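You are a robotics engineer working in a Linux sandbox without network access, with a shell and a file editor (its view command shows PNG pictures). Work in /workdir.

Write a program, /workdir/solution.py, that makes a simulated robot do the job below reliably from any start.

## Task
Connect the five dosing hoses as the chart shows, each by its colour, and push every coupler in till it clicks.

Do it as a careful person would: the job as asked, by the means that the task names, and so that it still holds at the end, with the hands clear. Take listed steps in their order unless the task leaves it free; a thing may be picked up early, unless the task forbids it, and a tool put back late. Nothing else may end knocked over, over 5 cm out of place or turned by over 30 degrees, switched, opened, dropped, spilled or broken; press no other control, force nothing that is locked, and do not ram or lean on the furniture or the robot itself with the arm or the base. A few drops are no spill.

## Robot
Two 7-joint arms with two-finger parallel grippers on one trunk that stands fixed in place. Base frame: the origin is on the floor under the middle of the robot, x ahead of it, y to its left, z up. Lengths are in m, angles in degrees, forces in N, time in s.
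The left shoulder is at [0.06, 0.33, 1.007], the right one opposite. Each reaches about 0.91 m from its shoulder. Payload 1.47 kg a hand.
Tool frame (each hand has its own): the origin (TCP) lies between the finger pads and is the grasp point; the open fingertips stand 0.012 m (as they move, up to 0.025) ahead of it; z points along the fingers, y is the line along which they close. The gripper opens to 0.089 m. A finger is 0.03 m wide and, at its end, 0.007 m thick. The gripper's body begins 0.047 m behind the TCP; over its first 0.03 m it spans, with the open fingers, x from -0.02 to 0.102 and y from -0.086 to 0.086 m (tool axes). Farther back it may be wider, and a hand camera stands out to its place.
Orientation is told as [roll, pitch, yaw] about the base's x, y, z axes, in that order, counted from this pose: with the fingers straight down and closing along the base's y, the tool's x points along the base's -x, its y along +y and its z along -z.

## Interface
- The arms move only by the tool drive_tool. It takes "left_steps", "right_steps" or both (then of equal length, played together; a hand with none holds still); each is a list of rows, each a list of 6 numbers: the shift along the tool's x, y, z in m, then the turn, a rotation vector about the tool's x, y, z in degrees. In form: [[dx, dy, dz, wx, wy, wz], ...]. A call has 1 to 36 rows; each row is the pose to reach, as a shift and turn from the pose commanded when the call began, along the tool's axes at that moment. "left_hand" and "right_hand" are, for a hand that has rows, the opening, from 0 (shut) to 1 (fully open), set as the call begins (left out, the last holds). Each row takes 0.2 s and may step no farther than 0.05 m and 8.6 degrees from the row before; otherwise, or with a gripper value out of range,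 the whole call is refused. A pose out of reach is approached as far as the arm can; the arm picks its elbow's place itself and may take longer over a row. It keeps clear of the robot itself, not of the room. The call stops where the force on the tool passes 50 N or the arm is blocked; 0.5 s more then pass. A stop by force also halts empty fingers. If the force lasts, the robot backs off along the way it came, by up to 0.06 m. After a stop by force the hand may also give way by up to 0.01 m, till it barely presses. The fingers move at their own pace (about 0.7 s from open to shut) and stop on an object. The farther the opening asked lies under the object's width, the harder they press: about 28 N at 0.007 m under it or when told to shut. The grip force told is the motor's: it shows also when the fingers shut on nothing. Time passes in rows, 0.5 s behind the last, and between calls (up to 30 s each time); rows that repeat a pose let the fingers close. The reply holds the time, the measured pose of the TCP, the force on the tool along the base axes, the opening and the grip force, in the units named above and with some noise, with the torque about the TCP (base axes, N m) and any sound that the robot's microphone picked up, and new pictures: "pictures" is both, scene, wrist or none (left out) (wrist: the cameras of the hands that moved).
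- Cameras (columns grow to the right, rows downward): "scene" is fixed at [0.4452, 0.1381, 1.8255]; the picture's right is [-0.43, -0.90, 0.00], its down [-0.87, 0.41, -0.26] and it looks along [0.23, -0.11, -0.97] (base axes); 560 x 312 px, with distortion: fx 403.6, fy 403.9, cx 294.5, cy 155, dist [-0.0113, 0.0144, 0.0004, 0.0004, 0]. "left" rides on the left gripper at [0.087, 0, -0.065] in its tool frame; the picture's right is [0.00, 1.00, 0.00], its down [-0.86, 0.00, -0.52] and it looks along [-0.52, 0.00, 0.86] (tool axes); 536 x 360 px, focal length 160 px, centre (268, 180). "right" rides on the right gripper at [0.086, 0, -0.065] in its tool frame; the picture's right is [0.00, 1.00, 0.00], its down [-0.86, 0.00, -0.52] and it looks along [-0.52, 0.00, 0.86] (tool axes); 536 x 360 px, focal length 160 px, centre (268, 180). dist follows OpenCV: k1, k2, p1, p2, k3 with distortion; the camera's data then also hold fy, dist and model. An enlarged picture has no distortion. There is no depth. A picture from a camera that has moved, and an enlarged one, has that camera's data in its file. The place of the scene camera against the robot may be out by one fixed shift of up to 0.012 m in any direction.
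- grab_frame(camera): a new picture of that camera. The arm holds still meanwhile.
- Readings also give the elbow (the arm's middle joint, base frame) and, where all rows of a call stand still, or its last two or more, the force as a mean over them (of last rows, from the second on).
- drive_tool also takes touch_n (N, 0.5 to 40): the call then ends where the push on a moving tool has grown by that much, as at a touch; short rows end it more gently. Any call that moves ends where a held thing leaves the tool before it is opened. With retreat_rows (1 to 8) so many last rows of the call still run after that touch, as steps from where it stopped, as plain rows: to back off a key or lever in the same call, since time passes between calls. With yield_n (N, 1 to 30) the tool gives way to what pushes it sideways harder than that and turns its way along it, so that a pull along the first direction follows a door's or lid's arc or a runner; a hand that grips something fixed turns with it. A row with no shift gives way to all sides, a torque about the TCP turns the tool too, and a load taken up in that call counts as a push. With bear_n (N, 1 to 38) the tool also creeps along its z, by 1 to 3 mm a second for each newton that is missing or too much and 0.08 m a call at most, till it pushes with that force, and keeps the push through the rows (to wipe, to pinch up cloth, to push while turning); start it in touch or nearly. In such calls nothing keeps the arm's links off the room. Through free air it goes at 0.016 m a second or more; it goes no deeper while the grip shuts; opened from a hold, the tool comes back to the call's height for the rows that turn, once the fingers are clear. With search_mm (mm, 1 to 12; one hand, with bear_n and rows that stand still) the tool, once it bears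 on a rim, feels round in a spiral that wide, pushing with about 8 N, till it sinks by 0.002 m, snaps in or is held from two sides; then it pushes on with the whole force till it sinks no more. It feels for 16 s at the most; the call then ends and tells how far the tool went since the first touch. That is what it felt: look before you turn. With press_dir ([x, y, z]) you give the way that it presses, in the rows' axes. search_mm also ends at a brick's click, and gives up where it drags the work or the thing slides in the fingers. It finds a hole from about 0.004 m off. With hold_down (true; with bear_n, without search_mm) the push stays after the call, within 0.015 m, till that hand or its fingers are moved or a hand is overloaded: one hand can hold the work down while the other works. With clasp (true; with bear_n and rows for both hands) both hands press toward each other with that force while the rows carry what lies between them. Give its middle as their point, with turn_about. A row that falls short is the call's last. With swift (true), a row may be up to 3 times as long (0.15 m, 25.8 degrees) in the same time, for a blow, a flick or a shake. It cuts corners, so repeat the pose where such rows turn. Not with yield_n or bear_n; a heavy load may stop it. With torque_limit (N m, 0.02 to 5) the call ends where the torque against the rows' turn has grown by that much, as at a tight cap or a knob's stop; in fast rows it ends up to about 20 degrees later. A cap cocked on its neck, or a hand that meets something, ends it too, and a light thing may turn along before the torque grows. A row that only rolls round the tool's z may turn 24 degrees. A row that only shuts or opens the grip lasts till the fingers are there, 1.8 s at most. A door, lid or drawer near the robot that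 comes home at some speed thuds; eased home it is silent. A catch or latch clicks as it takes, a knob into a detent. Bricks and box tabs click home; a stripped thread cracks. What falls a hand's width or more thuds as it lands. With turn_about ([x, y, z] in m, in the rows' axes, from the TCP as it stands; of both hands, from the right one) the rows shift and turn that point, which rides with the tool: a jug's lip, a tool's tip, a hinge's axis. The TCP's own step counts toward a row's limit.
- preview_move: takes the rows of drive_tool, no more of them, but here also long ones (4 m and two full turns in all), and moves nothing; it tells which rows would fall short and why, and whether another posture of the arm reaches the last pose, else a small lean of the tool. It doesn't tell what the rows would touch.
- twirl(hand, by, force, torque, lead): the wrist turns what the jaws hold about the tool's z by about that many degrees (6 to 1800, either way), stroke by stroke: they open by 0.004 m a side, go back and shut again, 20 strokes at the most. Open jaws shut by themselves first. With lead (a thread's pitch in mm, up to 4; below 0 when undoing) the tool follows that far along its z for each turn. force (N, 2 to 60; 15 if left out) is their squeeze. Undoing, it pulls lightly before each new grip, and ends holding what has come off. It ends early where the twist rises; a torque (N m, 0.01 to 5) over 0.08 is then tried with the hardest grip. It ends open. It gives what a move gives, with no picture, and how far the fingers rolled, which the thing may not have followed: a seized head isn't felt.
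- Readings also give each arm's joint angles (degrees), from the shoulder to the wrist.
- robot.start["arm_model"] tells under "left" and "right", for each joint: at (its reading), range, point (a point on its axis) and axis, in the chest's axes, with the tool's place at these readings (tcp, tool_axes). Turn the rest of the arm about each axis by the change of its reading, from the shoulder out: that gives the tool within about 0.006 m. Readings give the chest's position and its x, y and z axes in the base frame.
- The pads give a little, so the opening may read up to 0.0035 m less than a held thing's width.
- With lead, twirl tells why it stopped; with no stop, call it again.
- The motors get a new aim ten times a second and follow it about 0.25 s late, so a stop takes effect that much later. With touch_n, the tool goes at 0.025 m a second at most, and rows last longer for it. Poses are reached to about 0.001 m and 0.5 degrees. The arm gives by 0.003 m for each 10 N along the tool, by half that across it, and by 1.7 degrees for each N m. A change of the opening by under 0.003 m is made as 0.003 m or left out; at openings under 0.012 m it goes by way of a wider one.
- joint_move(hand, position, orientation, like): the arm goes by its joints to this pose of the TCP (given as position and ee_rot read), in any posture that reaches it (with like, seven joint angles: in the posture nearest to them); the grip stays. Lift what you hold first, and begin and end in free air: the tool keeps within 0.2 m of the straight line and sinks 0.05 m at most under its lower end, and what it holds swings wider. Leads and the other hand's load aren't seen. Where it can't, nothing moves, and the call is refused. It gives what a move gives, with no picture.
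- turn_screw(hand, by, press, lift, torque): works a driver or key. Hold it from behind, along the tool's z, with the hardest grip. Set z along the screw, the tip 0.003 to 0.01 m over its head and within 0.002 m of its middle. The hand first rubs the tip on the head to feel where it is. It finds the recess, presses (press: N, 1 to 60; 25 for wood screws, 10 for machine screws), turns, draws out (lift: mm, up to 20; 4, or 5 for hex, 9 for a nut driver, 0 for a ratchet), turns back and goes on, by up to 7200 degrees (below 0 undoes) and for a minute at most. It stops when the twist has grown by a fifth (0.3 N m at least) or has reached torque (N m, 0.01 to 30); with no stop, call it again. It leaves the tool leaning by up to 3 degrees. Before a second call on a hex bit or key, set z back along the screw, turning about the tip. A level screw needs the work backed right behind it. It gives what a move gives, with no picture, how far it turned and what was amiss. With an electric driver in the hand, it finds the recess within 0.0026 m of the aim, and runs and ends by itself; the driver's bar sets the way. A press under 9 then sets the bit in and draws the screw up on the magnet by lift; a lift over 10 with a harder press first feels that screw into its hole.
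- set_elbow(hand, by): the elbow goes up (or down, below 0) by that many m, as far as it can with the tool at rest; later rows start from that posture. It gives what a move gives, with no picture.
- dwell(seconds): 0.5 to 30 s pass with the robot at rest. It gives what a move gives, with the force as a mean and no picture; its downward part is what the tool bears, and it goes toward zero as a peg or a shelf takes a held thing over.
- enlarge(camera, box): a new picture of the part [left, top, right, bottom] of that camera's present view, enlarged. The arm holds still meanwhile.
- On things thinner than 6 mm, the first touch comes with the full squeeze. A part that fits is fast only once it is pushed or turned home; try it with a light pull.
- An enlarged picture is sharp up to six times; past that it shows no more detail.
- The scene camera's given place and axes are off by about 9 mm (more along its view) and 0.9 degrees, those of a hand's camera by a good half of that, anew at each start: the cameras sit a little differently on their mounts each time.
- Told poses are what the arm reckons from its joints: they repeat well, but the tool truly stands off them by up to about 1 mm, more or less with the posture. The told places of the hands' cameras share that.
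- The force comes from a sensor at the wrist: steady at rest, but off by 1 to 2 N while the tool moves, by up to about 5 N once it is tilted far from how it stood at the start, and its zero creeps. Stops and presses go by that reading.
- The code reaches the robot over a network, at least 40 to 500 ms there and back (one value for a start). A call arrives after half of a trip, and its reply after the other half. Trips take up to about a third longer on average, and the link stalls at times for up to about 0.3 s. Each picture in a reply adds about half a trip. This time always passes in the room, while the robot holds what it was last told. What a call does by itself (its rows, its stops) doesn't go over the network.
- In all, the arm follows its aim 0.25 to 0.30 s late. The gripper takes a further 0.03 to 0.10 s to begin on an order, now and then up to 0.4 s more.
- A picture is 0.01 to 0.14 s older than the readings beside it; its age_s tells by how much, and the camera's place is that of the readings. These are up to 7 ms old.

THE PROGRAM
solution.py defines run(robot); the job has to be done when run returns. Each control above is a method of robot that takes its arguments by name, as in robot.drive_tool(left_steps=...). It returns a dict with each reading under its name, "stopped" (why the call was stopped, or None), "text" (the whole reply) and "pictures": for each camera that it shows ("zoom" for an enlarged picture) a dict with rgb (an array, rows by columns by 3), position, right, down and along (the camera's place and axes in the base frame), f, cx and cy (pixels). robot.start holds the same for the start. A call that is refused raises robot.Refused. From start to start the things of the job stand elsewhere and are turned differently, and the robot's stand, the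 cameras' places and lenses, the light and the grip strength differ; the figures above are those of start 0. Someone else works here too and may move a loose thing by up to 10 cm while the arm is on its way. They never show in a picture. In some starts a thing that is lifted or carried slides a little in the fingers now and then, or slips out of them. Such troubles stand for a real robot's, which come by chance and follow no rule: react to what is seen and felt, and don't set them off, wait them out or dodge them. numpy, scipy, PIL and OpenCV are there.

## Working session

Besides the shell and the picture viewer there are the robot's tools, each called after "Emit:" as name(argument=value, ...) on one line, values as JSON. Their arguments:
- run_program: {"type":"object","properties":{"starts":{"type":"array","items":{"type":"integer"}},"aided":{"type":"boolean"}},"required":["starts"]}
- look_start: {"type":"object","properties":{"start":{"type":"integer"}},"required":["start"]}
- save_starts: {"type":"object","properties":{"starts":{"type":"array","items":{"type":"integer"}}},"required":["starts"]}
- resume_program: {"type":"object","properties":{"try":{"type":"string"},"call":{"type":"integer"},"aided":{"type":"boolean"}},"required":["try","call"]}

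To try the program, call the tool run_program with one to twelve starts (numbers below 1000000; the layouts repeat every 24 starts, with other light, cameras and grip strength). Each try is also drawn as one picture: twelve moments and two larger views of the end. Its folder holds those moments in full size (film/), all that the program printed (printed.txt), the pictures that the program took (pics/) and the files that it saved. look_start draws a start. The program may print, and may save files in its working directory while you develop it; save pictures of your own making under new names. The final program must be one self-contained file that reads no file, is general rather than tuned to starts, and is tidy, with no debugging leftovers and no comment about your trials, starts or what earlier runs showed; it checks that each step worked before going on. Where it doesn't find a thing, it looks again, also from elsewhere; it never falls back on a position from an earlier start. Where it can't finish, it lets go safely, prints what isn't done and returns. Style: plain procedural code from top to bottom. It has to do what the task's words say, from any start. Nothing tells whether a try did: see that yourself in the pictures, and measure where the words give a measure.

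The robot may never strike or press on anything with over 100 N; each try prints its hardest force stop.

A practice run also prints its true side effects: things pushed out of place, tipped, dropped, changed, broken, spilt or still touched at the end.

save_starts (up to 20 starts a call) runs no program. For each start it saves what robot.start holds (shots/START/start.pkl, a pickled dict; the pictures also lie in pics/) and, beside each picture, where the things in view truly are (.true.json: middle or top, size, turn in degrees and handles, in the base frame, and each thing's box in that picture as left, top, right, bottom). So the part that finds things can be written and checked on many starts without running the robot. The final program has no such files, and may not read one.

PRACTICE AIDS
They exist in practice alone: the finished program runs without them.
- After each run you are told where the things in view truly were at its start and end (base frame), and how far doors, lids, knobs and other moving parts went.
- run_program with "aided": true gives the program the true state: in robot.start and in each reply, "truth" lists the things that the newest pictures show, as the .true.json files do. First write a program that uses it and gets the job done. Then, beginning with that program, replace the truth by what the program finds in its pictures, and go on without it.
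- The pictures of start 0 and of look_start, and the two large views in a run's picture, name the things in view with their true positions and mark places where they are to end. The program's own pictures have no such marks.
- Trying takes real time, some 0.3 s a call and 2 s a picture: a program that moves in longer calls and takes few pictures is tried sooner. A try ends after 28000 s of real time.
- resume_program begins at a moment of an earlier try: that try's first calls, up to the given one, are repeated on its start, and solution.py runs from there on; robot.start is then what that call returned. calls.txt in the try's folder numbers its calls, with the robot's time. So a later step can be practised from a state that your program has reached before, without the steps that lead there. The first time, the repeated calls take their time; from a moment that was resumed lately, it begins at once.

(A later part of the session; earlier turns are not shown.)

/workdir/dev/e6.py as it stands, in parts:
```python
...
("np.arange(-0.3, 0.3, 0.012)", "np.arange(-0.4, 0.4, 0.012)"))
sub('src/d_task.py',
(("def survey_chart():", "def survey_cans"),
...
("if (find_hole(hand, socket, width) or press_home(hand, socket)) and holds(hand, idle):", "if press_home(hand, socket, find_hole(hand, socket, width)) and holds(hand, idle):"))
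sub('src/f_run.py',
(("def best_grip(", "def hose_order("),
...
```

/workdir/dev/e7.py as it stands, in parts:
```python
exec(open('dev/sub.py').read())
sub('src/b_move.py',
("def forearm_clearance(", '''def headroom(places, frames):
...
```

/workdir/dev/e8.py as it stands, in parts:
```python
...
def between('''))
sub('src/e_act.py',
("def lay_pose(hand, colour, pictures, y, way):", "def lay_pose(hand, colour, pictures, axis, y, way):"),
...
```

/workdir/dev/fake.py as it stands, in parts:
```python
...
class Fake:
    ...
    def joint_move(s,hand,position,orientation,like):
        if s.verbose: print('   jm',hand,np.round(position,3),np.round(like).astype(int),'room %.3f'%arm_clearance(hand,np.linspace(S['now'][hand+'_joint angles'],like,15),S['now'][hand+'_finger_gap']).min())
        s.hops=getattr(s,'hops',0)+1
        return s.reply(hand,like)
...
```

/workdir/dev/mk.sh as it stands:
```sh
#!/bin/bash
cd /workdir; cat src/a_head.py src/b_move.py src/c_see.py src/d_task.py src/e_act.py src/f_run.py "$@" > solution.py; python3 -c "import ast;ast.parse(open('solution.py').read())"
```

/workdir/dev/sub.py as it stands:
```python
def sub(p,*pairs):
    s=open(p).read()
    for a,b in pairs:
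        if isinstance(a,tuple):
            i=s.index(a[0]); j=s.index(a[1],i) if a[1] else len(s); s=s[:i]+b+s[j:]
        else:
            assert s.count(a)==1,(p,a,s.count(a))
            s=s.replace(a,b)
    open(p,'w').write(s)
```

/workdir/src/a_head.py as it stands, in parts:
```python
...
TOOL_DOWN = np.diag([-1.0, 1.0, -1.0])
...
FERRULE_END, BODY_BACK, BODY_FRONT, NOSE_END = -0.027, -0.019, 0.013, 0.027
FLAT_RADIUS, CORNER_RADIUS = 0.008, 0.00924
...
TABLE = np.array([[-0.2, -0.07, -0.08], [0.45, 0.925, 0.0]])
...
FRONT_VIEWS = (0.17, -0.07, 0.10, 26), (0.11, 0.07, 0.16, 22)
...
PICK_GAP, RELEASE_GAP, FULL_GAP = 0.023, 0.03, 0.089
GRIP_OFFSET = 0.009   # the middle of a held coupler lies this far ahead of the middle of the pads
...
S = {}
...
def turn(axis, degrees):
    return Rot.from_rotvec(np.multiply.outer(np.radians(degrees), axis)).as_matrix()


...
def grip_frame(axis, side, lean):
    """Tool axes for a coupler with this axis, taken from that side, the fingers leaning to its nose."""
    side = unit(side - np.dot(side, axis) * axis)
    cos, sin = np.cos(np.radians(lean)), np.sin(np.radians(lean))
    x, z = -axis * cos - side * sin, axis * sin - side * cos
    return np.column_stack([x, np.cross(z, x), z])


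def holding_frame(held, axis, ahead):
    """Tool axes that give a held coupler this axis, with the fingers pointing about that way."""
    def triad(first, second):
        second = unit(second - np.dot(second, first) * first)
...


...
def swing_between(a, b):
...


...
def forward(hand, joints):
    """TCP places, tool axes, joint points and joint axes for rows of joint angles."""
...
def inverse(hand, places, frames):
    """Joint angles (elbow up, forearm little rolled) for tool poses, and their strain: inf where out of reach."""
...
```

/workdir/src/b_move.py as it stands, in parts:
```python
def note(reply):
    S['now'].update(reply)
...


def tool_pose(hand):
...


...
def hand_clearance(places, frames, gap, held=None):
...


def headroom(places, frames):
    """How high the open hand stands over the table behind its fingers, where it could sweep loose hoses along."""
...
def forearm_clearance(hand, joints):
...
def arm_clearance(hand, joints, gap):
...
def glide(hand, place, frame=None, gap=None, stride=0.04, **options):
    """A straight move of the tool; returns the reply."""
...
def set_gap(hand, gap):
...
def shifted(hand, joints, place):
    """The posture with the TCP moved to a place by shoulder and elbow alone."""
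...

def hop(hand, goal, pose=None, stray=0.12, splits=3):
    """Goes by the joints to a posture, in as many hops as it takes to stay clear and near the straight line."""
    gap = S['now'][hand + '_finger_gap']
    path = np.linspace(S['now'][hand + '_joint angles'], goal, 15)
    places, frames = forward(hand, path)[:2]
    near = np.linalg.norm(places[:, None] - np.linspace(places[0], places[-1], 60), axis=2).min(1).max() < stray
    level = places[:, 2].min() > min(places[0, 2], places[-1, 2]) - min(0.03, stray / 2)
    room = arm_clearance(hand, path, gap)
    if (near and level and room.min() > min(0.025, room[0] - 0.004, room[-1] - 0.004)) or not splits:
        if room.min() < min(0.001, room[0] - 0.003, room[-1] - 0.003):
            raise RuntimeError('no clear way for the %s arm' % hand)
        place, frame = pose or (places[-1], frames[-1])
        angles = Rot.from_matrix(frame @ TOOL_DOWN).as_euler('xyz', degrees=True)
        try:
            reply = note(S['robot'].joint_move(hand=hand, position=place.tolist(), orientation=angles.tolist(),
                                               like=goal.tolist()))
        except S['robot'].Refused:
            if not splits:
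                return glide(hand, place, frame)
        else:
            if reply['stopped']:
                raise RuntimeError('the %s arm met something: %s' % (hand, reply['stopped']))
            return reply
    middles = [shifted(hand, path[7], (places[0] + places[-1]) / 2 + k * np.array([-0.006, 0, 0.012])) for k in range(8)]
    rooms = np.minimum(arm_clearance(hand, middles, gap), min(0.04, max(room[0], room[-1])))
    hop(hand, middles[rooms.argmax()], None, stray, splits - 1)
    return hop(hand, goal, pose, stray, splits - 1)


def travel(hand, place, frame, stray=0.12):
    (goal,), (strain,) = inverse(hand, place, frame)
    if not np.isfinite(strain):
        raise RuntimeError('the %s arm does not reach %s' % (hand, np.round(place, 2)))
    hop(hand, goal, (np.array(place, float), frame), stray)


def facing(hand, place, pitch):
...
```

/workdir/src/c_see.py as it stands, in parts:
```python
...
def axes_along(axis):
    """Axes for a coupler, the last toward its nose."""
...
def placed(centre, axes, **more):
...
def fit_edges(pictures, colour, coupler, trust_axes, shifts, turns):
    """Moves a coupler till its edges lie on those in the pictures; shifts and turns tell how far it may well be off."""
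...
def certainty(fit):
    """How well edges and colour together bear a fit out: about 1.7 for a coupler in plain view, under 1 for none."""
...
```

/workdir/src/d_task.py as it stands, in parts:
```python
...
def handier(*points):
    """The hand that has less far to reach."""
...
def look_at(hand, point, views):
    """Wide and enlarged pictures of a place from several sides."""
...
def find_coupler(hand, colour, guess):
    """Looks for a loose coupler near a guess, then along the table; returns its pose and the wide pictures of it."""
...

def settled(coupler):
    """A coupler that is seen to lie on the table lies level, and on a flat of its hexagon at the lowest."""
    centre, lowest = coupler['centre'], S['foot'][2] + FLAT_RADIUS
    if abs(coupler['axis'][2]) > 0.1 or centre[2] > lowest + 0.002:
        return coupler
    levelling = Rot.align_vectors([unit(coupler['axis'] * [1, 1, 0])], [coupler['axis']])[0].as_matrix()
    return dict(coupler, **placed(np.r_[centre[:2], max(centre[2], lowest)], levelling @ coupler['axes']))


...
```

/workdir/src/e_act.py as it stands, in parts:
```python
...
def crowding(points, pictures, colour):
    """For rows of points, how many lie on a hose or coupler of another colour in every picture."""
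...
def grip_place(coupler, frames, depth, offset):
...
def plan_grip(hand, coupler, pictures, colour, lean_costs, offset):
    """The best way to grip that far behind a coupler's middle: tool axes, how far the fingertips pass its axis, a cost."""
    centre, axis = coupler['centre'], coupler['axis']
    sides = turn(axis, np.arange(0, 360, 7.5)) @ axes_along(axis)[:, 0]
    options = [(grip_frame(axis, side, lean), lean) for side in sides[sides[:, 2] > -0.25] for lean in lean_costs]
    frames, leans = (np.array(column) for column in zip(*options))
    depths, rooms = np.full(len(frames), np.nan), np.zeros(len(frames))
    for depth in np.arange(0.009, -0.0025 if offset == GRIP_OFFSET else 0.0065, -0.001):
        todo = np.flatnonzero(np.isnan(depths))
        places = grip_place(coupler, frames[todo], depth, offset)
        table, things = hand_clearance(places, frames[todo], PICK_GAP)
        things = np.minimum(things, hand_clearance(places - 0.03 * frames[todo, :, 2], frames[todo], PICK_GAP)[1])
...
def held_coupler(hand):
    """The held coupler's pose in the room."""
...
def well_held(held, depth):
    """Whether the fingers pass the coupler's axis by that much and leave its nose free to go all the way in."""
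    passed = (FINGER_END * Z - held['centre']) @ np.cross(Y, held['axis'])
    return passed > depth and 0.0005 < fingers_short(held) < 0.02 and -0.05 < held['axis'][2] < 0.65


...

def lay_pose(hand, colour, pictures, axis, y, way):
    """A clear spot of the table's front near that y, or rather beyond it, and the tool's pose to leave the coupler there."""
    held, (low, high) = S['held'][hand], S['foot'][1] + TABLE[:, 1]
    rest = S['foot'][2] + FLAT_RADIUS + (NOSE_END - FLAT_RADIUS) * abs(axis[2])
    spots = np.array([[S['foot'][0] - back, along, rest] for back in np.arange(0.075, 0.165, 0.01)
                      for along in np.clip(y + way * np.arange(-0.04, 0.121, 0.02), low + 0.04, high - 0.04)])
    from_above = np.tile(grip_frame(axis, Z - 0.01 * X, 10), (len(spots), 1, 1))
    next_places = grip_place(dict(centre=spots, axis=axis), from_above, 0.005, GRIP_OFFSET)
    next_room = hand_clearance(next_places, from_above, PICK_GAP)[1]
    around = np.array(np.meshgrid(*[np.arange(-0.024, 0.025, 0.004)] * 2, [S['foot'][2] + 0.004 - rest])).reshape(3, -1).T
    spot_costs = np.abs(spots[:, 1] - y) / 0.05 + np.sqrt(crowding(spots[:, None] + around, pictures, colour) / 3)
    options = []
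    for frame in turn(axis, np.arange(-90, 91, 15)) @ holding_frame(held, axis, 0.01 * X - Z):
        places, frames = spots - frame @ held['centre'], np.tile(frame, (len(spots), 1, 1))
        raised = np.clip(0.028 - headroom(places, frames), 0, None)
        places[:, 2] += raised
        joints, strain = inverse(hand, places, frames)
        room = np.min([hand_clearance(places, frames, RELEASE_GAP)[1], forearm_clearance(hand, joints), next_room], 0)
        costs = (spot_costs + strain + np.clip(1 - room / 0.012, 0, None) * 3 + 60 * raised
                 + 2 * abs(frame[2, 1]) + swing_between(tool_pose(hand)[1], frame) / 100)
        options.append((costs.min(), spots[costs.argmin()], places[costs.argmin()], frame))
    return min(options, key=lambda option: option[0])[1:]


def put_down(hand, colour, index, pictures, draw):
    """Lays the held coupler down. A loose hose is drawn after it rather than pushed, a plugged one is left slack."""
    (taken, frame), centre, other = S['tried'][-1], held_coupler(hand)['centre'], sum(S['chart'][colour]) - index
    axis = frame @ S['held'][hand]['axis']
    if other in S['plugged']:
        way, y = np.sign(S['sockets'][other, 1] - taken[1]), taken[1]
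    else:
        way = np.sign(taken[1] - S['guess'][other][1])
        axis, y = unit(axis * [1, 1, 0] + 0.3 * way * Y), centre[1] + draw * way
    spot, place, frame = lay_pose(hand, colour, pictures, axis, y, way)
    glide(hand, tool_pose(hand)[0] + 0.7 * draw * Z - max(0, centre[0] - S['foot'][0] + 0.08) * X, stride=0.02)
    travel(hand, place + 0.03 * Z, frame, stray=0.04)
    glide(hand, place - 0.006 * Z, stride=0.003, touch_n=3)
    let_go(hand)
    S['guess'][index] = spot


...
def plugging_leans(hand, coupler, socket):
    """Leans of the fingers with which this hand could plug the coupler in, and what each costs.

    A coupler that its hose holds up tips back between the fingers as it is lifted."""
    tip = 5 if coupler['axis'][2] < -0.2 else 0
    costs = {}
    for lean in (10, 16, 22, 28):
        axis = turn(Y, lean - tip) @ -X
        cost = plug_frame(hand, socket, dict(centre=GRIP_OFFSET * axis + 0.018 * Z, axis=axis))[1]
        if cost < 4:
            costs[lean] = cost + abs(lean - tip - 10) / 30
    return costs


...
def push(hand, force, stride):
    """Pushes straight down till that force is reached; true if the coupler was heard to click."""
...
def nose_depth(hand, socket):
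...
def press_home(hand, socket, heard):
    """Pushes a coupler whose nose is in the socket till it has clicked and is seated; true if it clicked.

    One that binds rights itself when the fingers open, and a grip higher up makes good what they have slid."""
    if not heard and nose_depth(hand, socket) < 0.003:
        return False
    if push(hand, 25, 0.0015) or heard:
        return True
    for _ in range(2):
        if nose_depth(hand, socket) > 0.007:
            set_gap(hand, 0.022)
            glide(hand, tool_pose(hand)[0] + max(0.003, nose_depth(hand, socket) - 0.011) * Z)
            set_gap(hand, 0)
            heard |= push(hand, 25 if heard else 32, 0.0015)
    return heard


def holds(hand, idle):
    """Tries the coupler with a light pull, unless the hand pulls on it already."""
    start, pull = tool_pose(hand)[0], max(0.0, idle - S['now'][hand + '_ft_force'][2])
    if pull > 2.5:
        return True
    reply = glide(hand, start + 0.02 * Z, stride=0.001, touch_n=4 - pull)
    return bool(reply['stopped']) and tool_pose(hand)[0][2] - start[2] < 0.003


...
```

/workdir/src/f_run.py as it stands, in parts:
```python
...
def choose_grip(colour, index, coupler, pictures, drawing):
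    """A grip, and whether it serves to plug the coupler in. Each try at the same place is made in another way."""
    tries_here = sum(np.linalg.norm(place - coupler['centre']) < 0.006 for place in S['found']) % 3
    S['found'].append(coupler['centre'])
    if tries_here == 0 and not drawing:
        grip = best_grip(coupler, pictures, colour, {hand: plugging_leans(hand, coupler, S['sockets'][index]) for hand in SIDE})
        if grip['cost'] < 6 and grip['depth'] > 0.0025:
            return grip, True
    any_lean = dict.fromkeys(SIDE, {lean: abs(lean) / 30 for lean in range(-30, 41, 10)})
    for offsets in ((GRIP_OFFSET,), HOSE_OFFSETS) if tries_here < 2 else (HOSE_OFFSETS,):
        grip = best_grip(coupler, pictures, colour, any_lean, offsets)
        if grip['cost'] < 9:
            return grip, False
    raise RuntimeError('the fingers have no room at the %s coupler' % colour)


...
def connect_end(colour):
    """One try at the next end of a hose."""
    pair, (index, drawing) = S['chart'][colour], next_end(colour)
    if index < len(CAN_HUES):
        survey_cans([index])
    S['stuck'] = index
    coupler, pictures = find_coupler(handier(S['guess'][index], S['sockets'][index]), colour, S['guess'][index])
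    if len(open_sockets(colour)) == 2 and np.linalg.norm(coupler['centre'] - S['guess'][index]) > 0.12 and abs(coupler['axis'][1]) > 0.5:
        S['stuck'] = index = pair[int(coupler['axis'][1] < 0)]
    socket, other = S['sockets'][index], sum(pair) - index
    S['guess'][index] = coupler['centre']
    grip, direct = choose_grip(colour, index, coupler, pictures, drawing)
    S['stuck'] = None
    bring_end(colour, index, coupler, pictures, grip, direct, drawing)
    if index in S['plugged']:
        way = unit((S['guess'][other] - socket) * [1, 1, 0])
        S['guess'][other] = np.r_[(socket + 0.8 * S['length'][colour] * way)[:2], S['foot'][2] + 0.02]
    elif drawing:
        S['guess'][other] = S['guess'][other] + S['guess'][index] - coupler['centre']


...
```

View /workdir/v/a.png

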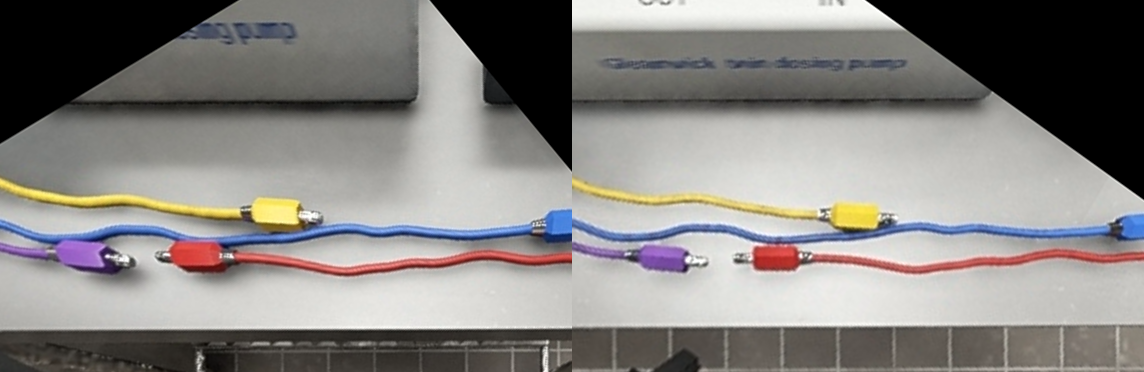

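```bash
cd /workdir && cp -r src dev/src_021 && python3 - <<'E'
import sys; sys.path.insert(0,'dev')
from sub import sub
sub('src/b_move.py',(("def hop(","def travel("),'''def hop(hand, goal, pose=None, stray=0.12, splits=3):
    """Goes to a posture, in as many hops as it takes to stay clear and near the straight line.

    The wrist is bent far back by a straight move, since a move by the joints may swing the elbow round for that."""
    gap = S['now'][hand + '_finger_gap']
    path = np.linspace(S['now'][hand + '_joint angles'], goal, 15)
    places, frames = forward(hand, path)[:2]
    near = np.linalg.norm(places[:, None] - np.linspace(places[0], places[-1], 60), axis=2).min(1).max() < stray
    level = places[:, 2].min() > min(places[0, 2], places[-1, 2]) - min(0.03, stray / 2)
    room = arm_clearance(hand, path, gap)
    clear = near and level and room.min() > min(0.025, room[0] - 0.004, room[-1] - 0.004)
    bent = goal[5] < -55
    if (clear and (not bent or path[0, 5] < -15 and np.linalg.norm(places[-1] - places[0]) < 0.08)) or not splits:
        if room.min() < min(0.001, room[0] - 0.003, room[-1] - 0.003):
            raise RuntimeError('no clear way for the %s arm' % hand)
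        place, frame = pose or (places[-1], frames[-1])
        if bent and path[0, 5] < -15:
            return glide(hand, place, frame, stride=0.01)
        angles = Rot.from_matrix(frame @ TOOL_DOWN).as_euler('xyz', degrees=True)
        try:
            reply = note(S['robot'].joint_move(hand=hand, position=place.tolist(), orientation=angles.tolist(),
                                               like=goal.tolist()))
        except S['robot'].Refused:
            if not splits:
                return glide(hand, place, frame)
        else:
            if reply['stopped']:
                raise RuntimeError('the %s arm met something: %s' % (hand, reply['stopped']))
            return reply
    middles = [shifted(hand, path[7], (places[0] + places[-1]) / 2 + k * np.array([-0.006, 0, 0.012])) for k in range(8)]
    rooms = np.minimum(arm_clearance(hand, middles, gap), min(0.04, max(room[0], room[-1])))
    hop(hand, middles[rooms.argmax()], None, stray, splits - 1)
    return hop(hand, goal, pose, stray, splits - 1)


'''))
sub('src/e_act.py',
("np.arange(0, 360, 7.5)","np.arange(0, 360, 5)"),
("for lean in (10, 16, 22, 28):","for lean in (3 + tip, 10, 16, 22, 28):"),
("-0.05 < held['axis'][2] < 0.65","-0.09 < held['axis'][2] < 0.65"),
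(("def lay_pose(","def put_down("),'''def lay_pose(hand, colour, pictures, axis, y, way):
    """A clear spot of the table's front near that y, or rather beyond it, and the tool's pose to leave the coupler there."""
    held, (low, high) = S['held'][hand], S['foot'][1] + TABLE[:, 1] + [0.04, -0.07]
    rest, y = S['foot'][2] + FLAT_RADIUS + (NOSE_END - FLAT_RADIUS) * abs(axis[2]), np.clip(y, low, high)
    spots = np.array([[S['foot'][0] - back, along, rest] for back in np.arange(0.075, 0.17, 0.005)
                      for along in np.unique(np.clip(y + way * np.arange(-0.04, 0.121, 0.02), low, high))])
    from_above = np.tile(grip_frame(axis, Z - 0.1 * X, 5), (len(spots), 1, 1))
    next_places = grip_place(dict(centre=spots, axis=axis), from_above, 0.005, GRIP_OFFSET)
    next_room = hand_clearance(next_places, from_above, PICK_GAP)[1]
    around = np.array(np.meshgrid(*[np.arange(-0.024, 0.025, 0.004)] * 2, [S['foot'][2] + 0.004 - rest])).reshape(3, -1).T
    spot_costs = (np.abs(spots[:, 1] - y) / 0.05 + np.sqrt(crowding(spots[:, None] + around, pictures, colour))
                  + np.clip(1 - next_room / 0.008, 0, None) * 2)
    order = np.argsort(spot_costs)[:60]
    spots, spot_costs, options = spots[order], spot_costs[order], []
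    for frame in turn(axis, np.arange(-90, 91, 10)) @ holding_frame(held, axis, 0.01 * X - Z):
        places, frames = spots - frame @ held['centre'], np.tile(frame, (len(spots), 1, 1))
        raised = np.clip(0.028 - headroom(places, frames), 0, None)
        places[:, 2] += raised
        joints, strain = inverse(hand, places, frames)
        room = np.minimum(hand_clearance(places, frames, RELEASE_GAP)[1], forearm_clearance(hand, joints))
        costs = (spot_costs + strain + np.clip(1 - room / 0.008, 0, None) + 50 * (room < 0.002) + 60 * raised
                 + 2 * abs(frame[2, 1]) + swing_between(tool_pose(hand)[1], frame) / 100)
        options.append((costs.min(), spots[costs.argmin()], places[costs.argmin()], frame))
    return min(options, key=lambda option: option[0])[1:]


'''),
(("    for _ in range(2):\n        if nose_depth","def holds("),'''    for _ in range(2):
        if nose_depth(hand, socket) > 0.007 and np.linalg.norm((held_coupler(hand)['centre'] - socket)[:2]) < 0.006:
            set_gap(hand, 0.022)
            glide(hand, tool_pose(hand)[0] + max(0.003, nose_depth(hand, socket) - 0.011) * Z)
            if set_gap(hand, 0) < 0.013:
                raise RuntimeError('the coupler has fallen out of the socket')
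            heard |= push(hand, 25 if heard else 32, 0.0015)
    return heard


'''))
sub('src/d_task.py',("def settled(",'''def locate_end(colour, index):
    """The pose of the coupler for a socket, which may stand in it already, and wide pictures of it."""
    guess, socket = S['guess'][index], S['sockets'][index]
    if np.linalg.norm(guess - socket - BODY_FRONT * Z) < 0.004:
        wide, close = look_at(handier(socket), guess, FRONT_VIEWS)
        coupler = fit_edges(close, colour, placed(guess, axes_along(-Z)), np.eye(3), [0.0008] * 3, [1] * 3)
        if certainty(coupler) > 1.15:
            return coupler, wide
    return find_coupler(handier(guess, socket), colour, guess)


def settled('''))
sub('src/f_run.py',
("find_coupler(handier(S['guess'][index], S['sockets'][index]), colour, S['guess'][index])","locate_end(colour, index)"),
("grip['depth'] > 0.0025","grip['depth'] > 0.0015"))
E
sed -n '/^def press_home/,/^def holds/p' src/e_act.py; cat dev/t48.py | head -40
```

```text
def press_home(hand, socket, heard):
    """Pushes a coupler whose nose is in the socket till it has clicked and is seated; true if it clicked.

    One that binds rights itself when the fingers open, and a grip higher up makes good what they have slid."""
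    if not heard and nose_depth(hand, socket) < 0.003:
        return False
    if push(hand, 25, 0.0015) or heard:
        return True
    for _ in range(2):
        if nose_depth(hand, socket) > 0.007 and np.linalg.norm((held_coupler(hand)['centre'] - socket)[:2]) < 0.006:
            set_gap(hand, 0.022)
            glide(hand, tool_pose(hand)[0] + max(0.003, nose_depth(hand, socket) - 0.011) * Z)
            if set_gap(hand, 0) < 0.013:
                raise RuntimeError('the coupler has fallen out of the socket')
            heard |= push(hand, 25 if heard else 32, 0.0015)
    return heard


def holds(hand, idle):
exec(open('dev/lib.py').read()); exec(open('dev/fake.py').read())
def case(name,hand,colour,index,centre,axis,plugged,off=(GRIP_OFFSET,),draw=0.02):
    setup(0); S['plugged']=dict(plugged); S['robot'].verbose=False
    for i in range(10): S['guess'][i]=S['sockets'][i]*[1,1,0]+[-0.1,0,0.75]
    c=placed(S['foot']+centre,axes_along(unit(axis)))
    globals()['crowding']=lambda pts,p,c: np.zeros(len(pts))
    any_lean={hand:{lean: abs(lean) / 30 for lean in range(-30, 41, 10)}}
    g=best_grip(c,[],colour,any_lean,off)
    if not np.isfinite(g['cost']): print(name,'no grip'); return
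    p=grip_place(c,g['frame'],g['depth'],g['offset'])
    S['now'].update(S['robot'].reply(hand,inverse(hand,p,g['frame'])[0][0])); S['now'][hand+'_finger_gap']=0.018
    S['tried'].append((c['centre'],g['frame'])); S['held'][hand]=seen_from(tool_pose(hand),c)
    lift(hand,0.03); print(name,'grip',g['offset'],round(g['cost'],2),g['frame'][:,2].round(2)); S['robot'].verbose=True
    t=time.time(); put_down(hand,colour,index,[],draw); print('   ->',S['guess'][index]-S['foot'],tool_pose(hand)[1][:,2].round(2),'%.1fs'%(time.time()-t))
case('purple at pump','right','purple',5,[-0.055,0.362,0.022],[-0.12,0.66,-0.74],{7:'purple',4:'blue',2:'yellow'})
case('purple on pump','right','purple',5,[-0.024,0.397,0.083],[-0.11,0.9,-0.41],{7:'purple',4:'blue',2:'yellow'},HOSE_OFFSETS)
case('yellow at pump hose','left','yellow',2,[-0.049,0.526,0.023],[-0.08,-0.63,-0.77],{0:'yellow'},HOSE_OFFSETS)
case('yellow at can','left','yellow',0,[-0.09,0.846,0.008],[-0.05,1,0],{})
case('green unplug','right','green',9,[0,0,0.0833],[0,0.001,-1],{},draw=0.15)
case('purple unplug','right','purple',7,[0,0.14,0.0583],[0,0.001,-1],{8:'green',9:'green'},draw=0.15)
```

```bash
cd /workdir && python3 - <<'E'
import sys; sys.path.insert(0,'dev')
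from sub import sub
sub('src/b_move.py',
("""    near = np.linalg.norm(places[:, None] - np.linspace(places[0], places[-1], 60), axis=2).min(1).max() < stray
""","""    bow = np.linalg.norm(places[:, None] - np.linspace(places[0], places[-1], 60), axis=2).min(1).max()
"""),
("""    clear = near and level and room.min() > min(0.025, room[0] - 0.004, room[-1] - 0.004)
    bent = goal[5] < -55
    if (clear and (not bent or path[0, 5] < -15 and np.linalg.norm(places[-1] - places[0]) < 0.08)) or not splits:
""","""    clear = bow < stray and level and room.min() > min(0.025, room[0] - 0.004, room[-1] - 0.004)
    bent, straight = goal[5] < -55, path[0, 5] < -15 and bow < 0.02
    if (clear and (straight or not bent)) or not splits:
"""),
("""        if bent and path[0, 5] < -15:
            return glide(hand, place, frame, stride=0.01)""","""        if bent and straight:
            return glide(hand, place, frame, stride=0.015)"""))
E
python3 dev/t48.py 2>&1 | cut -c1-170 | grep -v "^ *drive\|^ *joint" | head -40; dev/mk.sh dev/hook.py
```

```text
purple at pump grip 0.009 2.74 [ 0.88  0.21 -0.42]
   dr right [ 0.632 -0.064  0.822] [ 35  45  -1 124  22 -55  42] [0.0771]
   jm right [ 0.622 -0.06   0.839] [ 31  29  -3 128  11 -23  62] room 0.030
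   jm right [ 0.624 -0.056  0.832] [ 30  27  -4 116   0  10  82] room 0.035
   jm right [ 0.621 -0.053  0.837] [ 33  32  -5  98 -11  42 102] room 0.036
   jm right [ 0.629 -0.049  0.818] [ 39  51  -6  67 -22  74 122] room 0.028
   dr right [ 0.629 -0.049  0.782] [ 39  54  -6  68 -22  70 123] [0.0844]
   dr right [ 0.629 -0.049  0.782] [ 39  54  -6  68 -22  70 123] [0.0844]
   dr right [ 0.625 -0.031  0.823] [ 40  53  -6  63 -21  77 123] [0.0793]
   -> [-0.1     0.362   0.0221] [ 0.1  -0.46 -0.88] 1.1s
purple on pump grip 0.06 0.52 [ 0.99  0.09 -0.08]
   dr right [ 0.641 -0.074  0.893] [ 34  50   3 117  32 -75  57] [0.165]
   jm right [ 0.641 -0.072  0.876] [ 30  31   1 128  19 -38  73] room 0.046
   jm right [ 0.641 -0.07   0.859] [ 26  25  -1 120   7  -1  89] room 0.040
   jm right [ 0.641 -0.066  0.825] [ 35  50  -5  67 -19  74 122] room 0.013
   dr right [ 0.641 -0.066  0.789] [ 35  53  -6  68 -19  70 123] [0.0648]
   dr right [ 0.641 -0.066  0.789] [ 35  53  -6  68 -19  70 123] [0.0648]
   dr right [ 0.638 -0.049  0.831] [ 37  52  -5  63 -18  76 122] [0.061]
   -> [-0.095   0.397   0.0158] [ 0.06 -0.41 -0.91] 1.1s
yellow at pump hose grip 0.075 1.6 [ 0.91  0.27 -0.32]
   dr left [0.64  0.153 0.871] [ 34  46   5 114  62 -64  14] [0.612]
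   jm left [0.64  0.151 0.868] [ 26  25   2 130  37 -26  42] room 0.029
   jm left [0.639 0.149 0.866] [ 20  20  -2 121  12  11  70] room 0.043
   jm left [0.639 0.147 0.864] [ 26  29  -6  98 -13  49  98] room 0.038
   jm left [0.639 0.145 0.862] [ 40  51  -9  68 -38  87 126] room 0.029
   dr left [0.639 0.145 0.826] [ 40  54 -10  68 -37  84 128] [0.243]
   dr left [0.639 0.145 0.826] [ 40  54 -10  68 -37  84 128] [0.243]
   dr left [0.634 0.114 0.856] [ 42  56  -9  61 -36  90 126] [0.228]
   -> [-0.095   0.526   0.0227] [ 0.11  0.76 -0.64] 1.1s
yellow at can grip 0.009 0.6 [-0. -0. -1.]
   dr left [0.64  0.422 0.81 ] [ -9  33   0  98   0  49 -96] [0.]
   jm left [0.645 0.431 0.796] [-10  35   0  98   0  47 -98] room 0.016
   dr left [0.645 0.431 0.76 ] [-10  39   0  98   0  43 -98] [0.]
   dr left [0.645 0.431 0.76 ] [-10  39   0  98   0  43 -98] [0.]
   dr left [0.645 0.431 0.805] [-10  34   0  98   0  48 -98] [0.]
   -> [-0.085  0.855  0.008] [ 0.01  0.   -1.  ] 1.0s
green unplug grip 0.009 0.62 [ 0.98 -0.09 -0.17]
   dr right [ 0.634 -0.414  0.97 ] [-11  24   0 142  -7 -66   2] [0.0068]
   jm right [ 0.635 -0.423  0.882] [-10  15  -2 135  -9 -11 -44] room 0.079
   jm right [ 0.635 -0.433  0.794] [ -4  33  -3 102 -12  44 -89] room 0.026
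```

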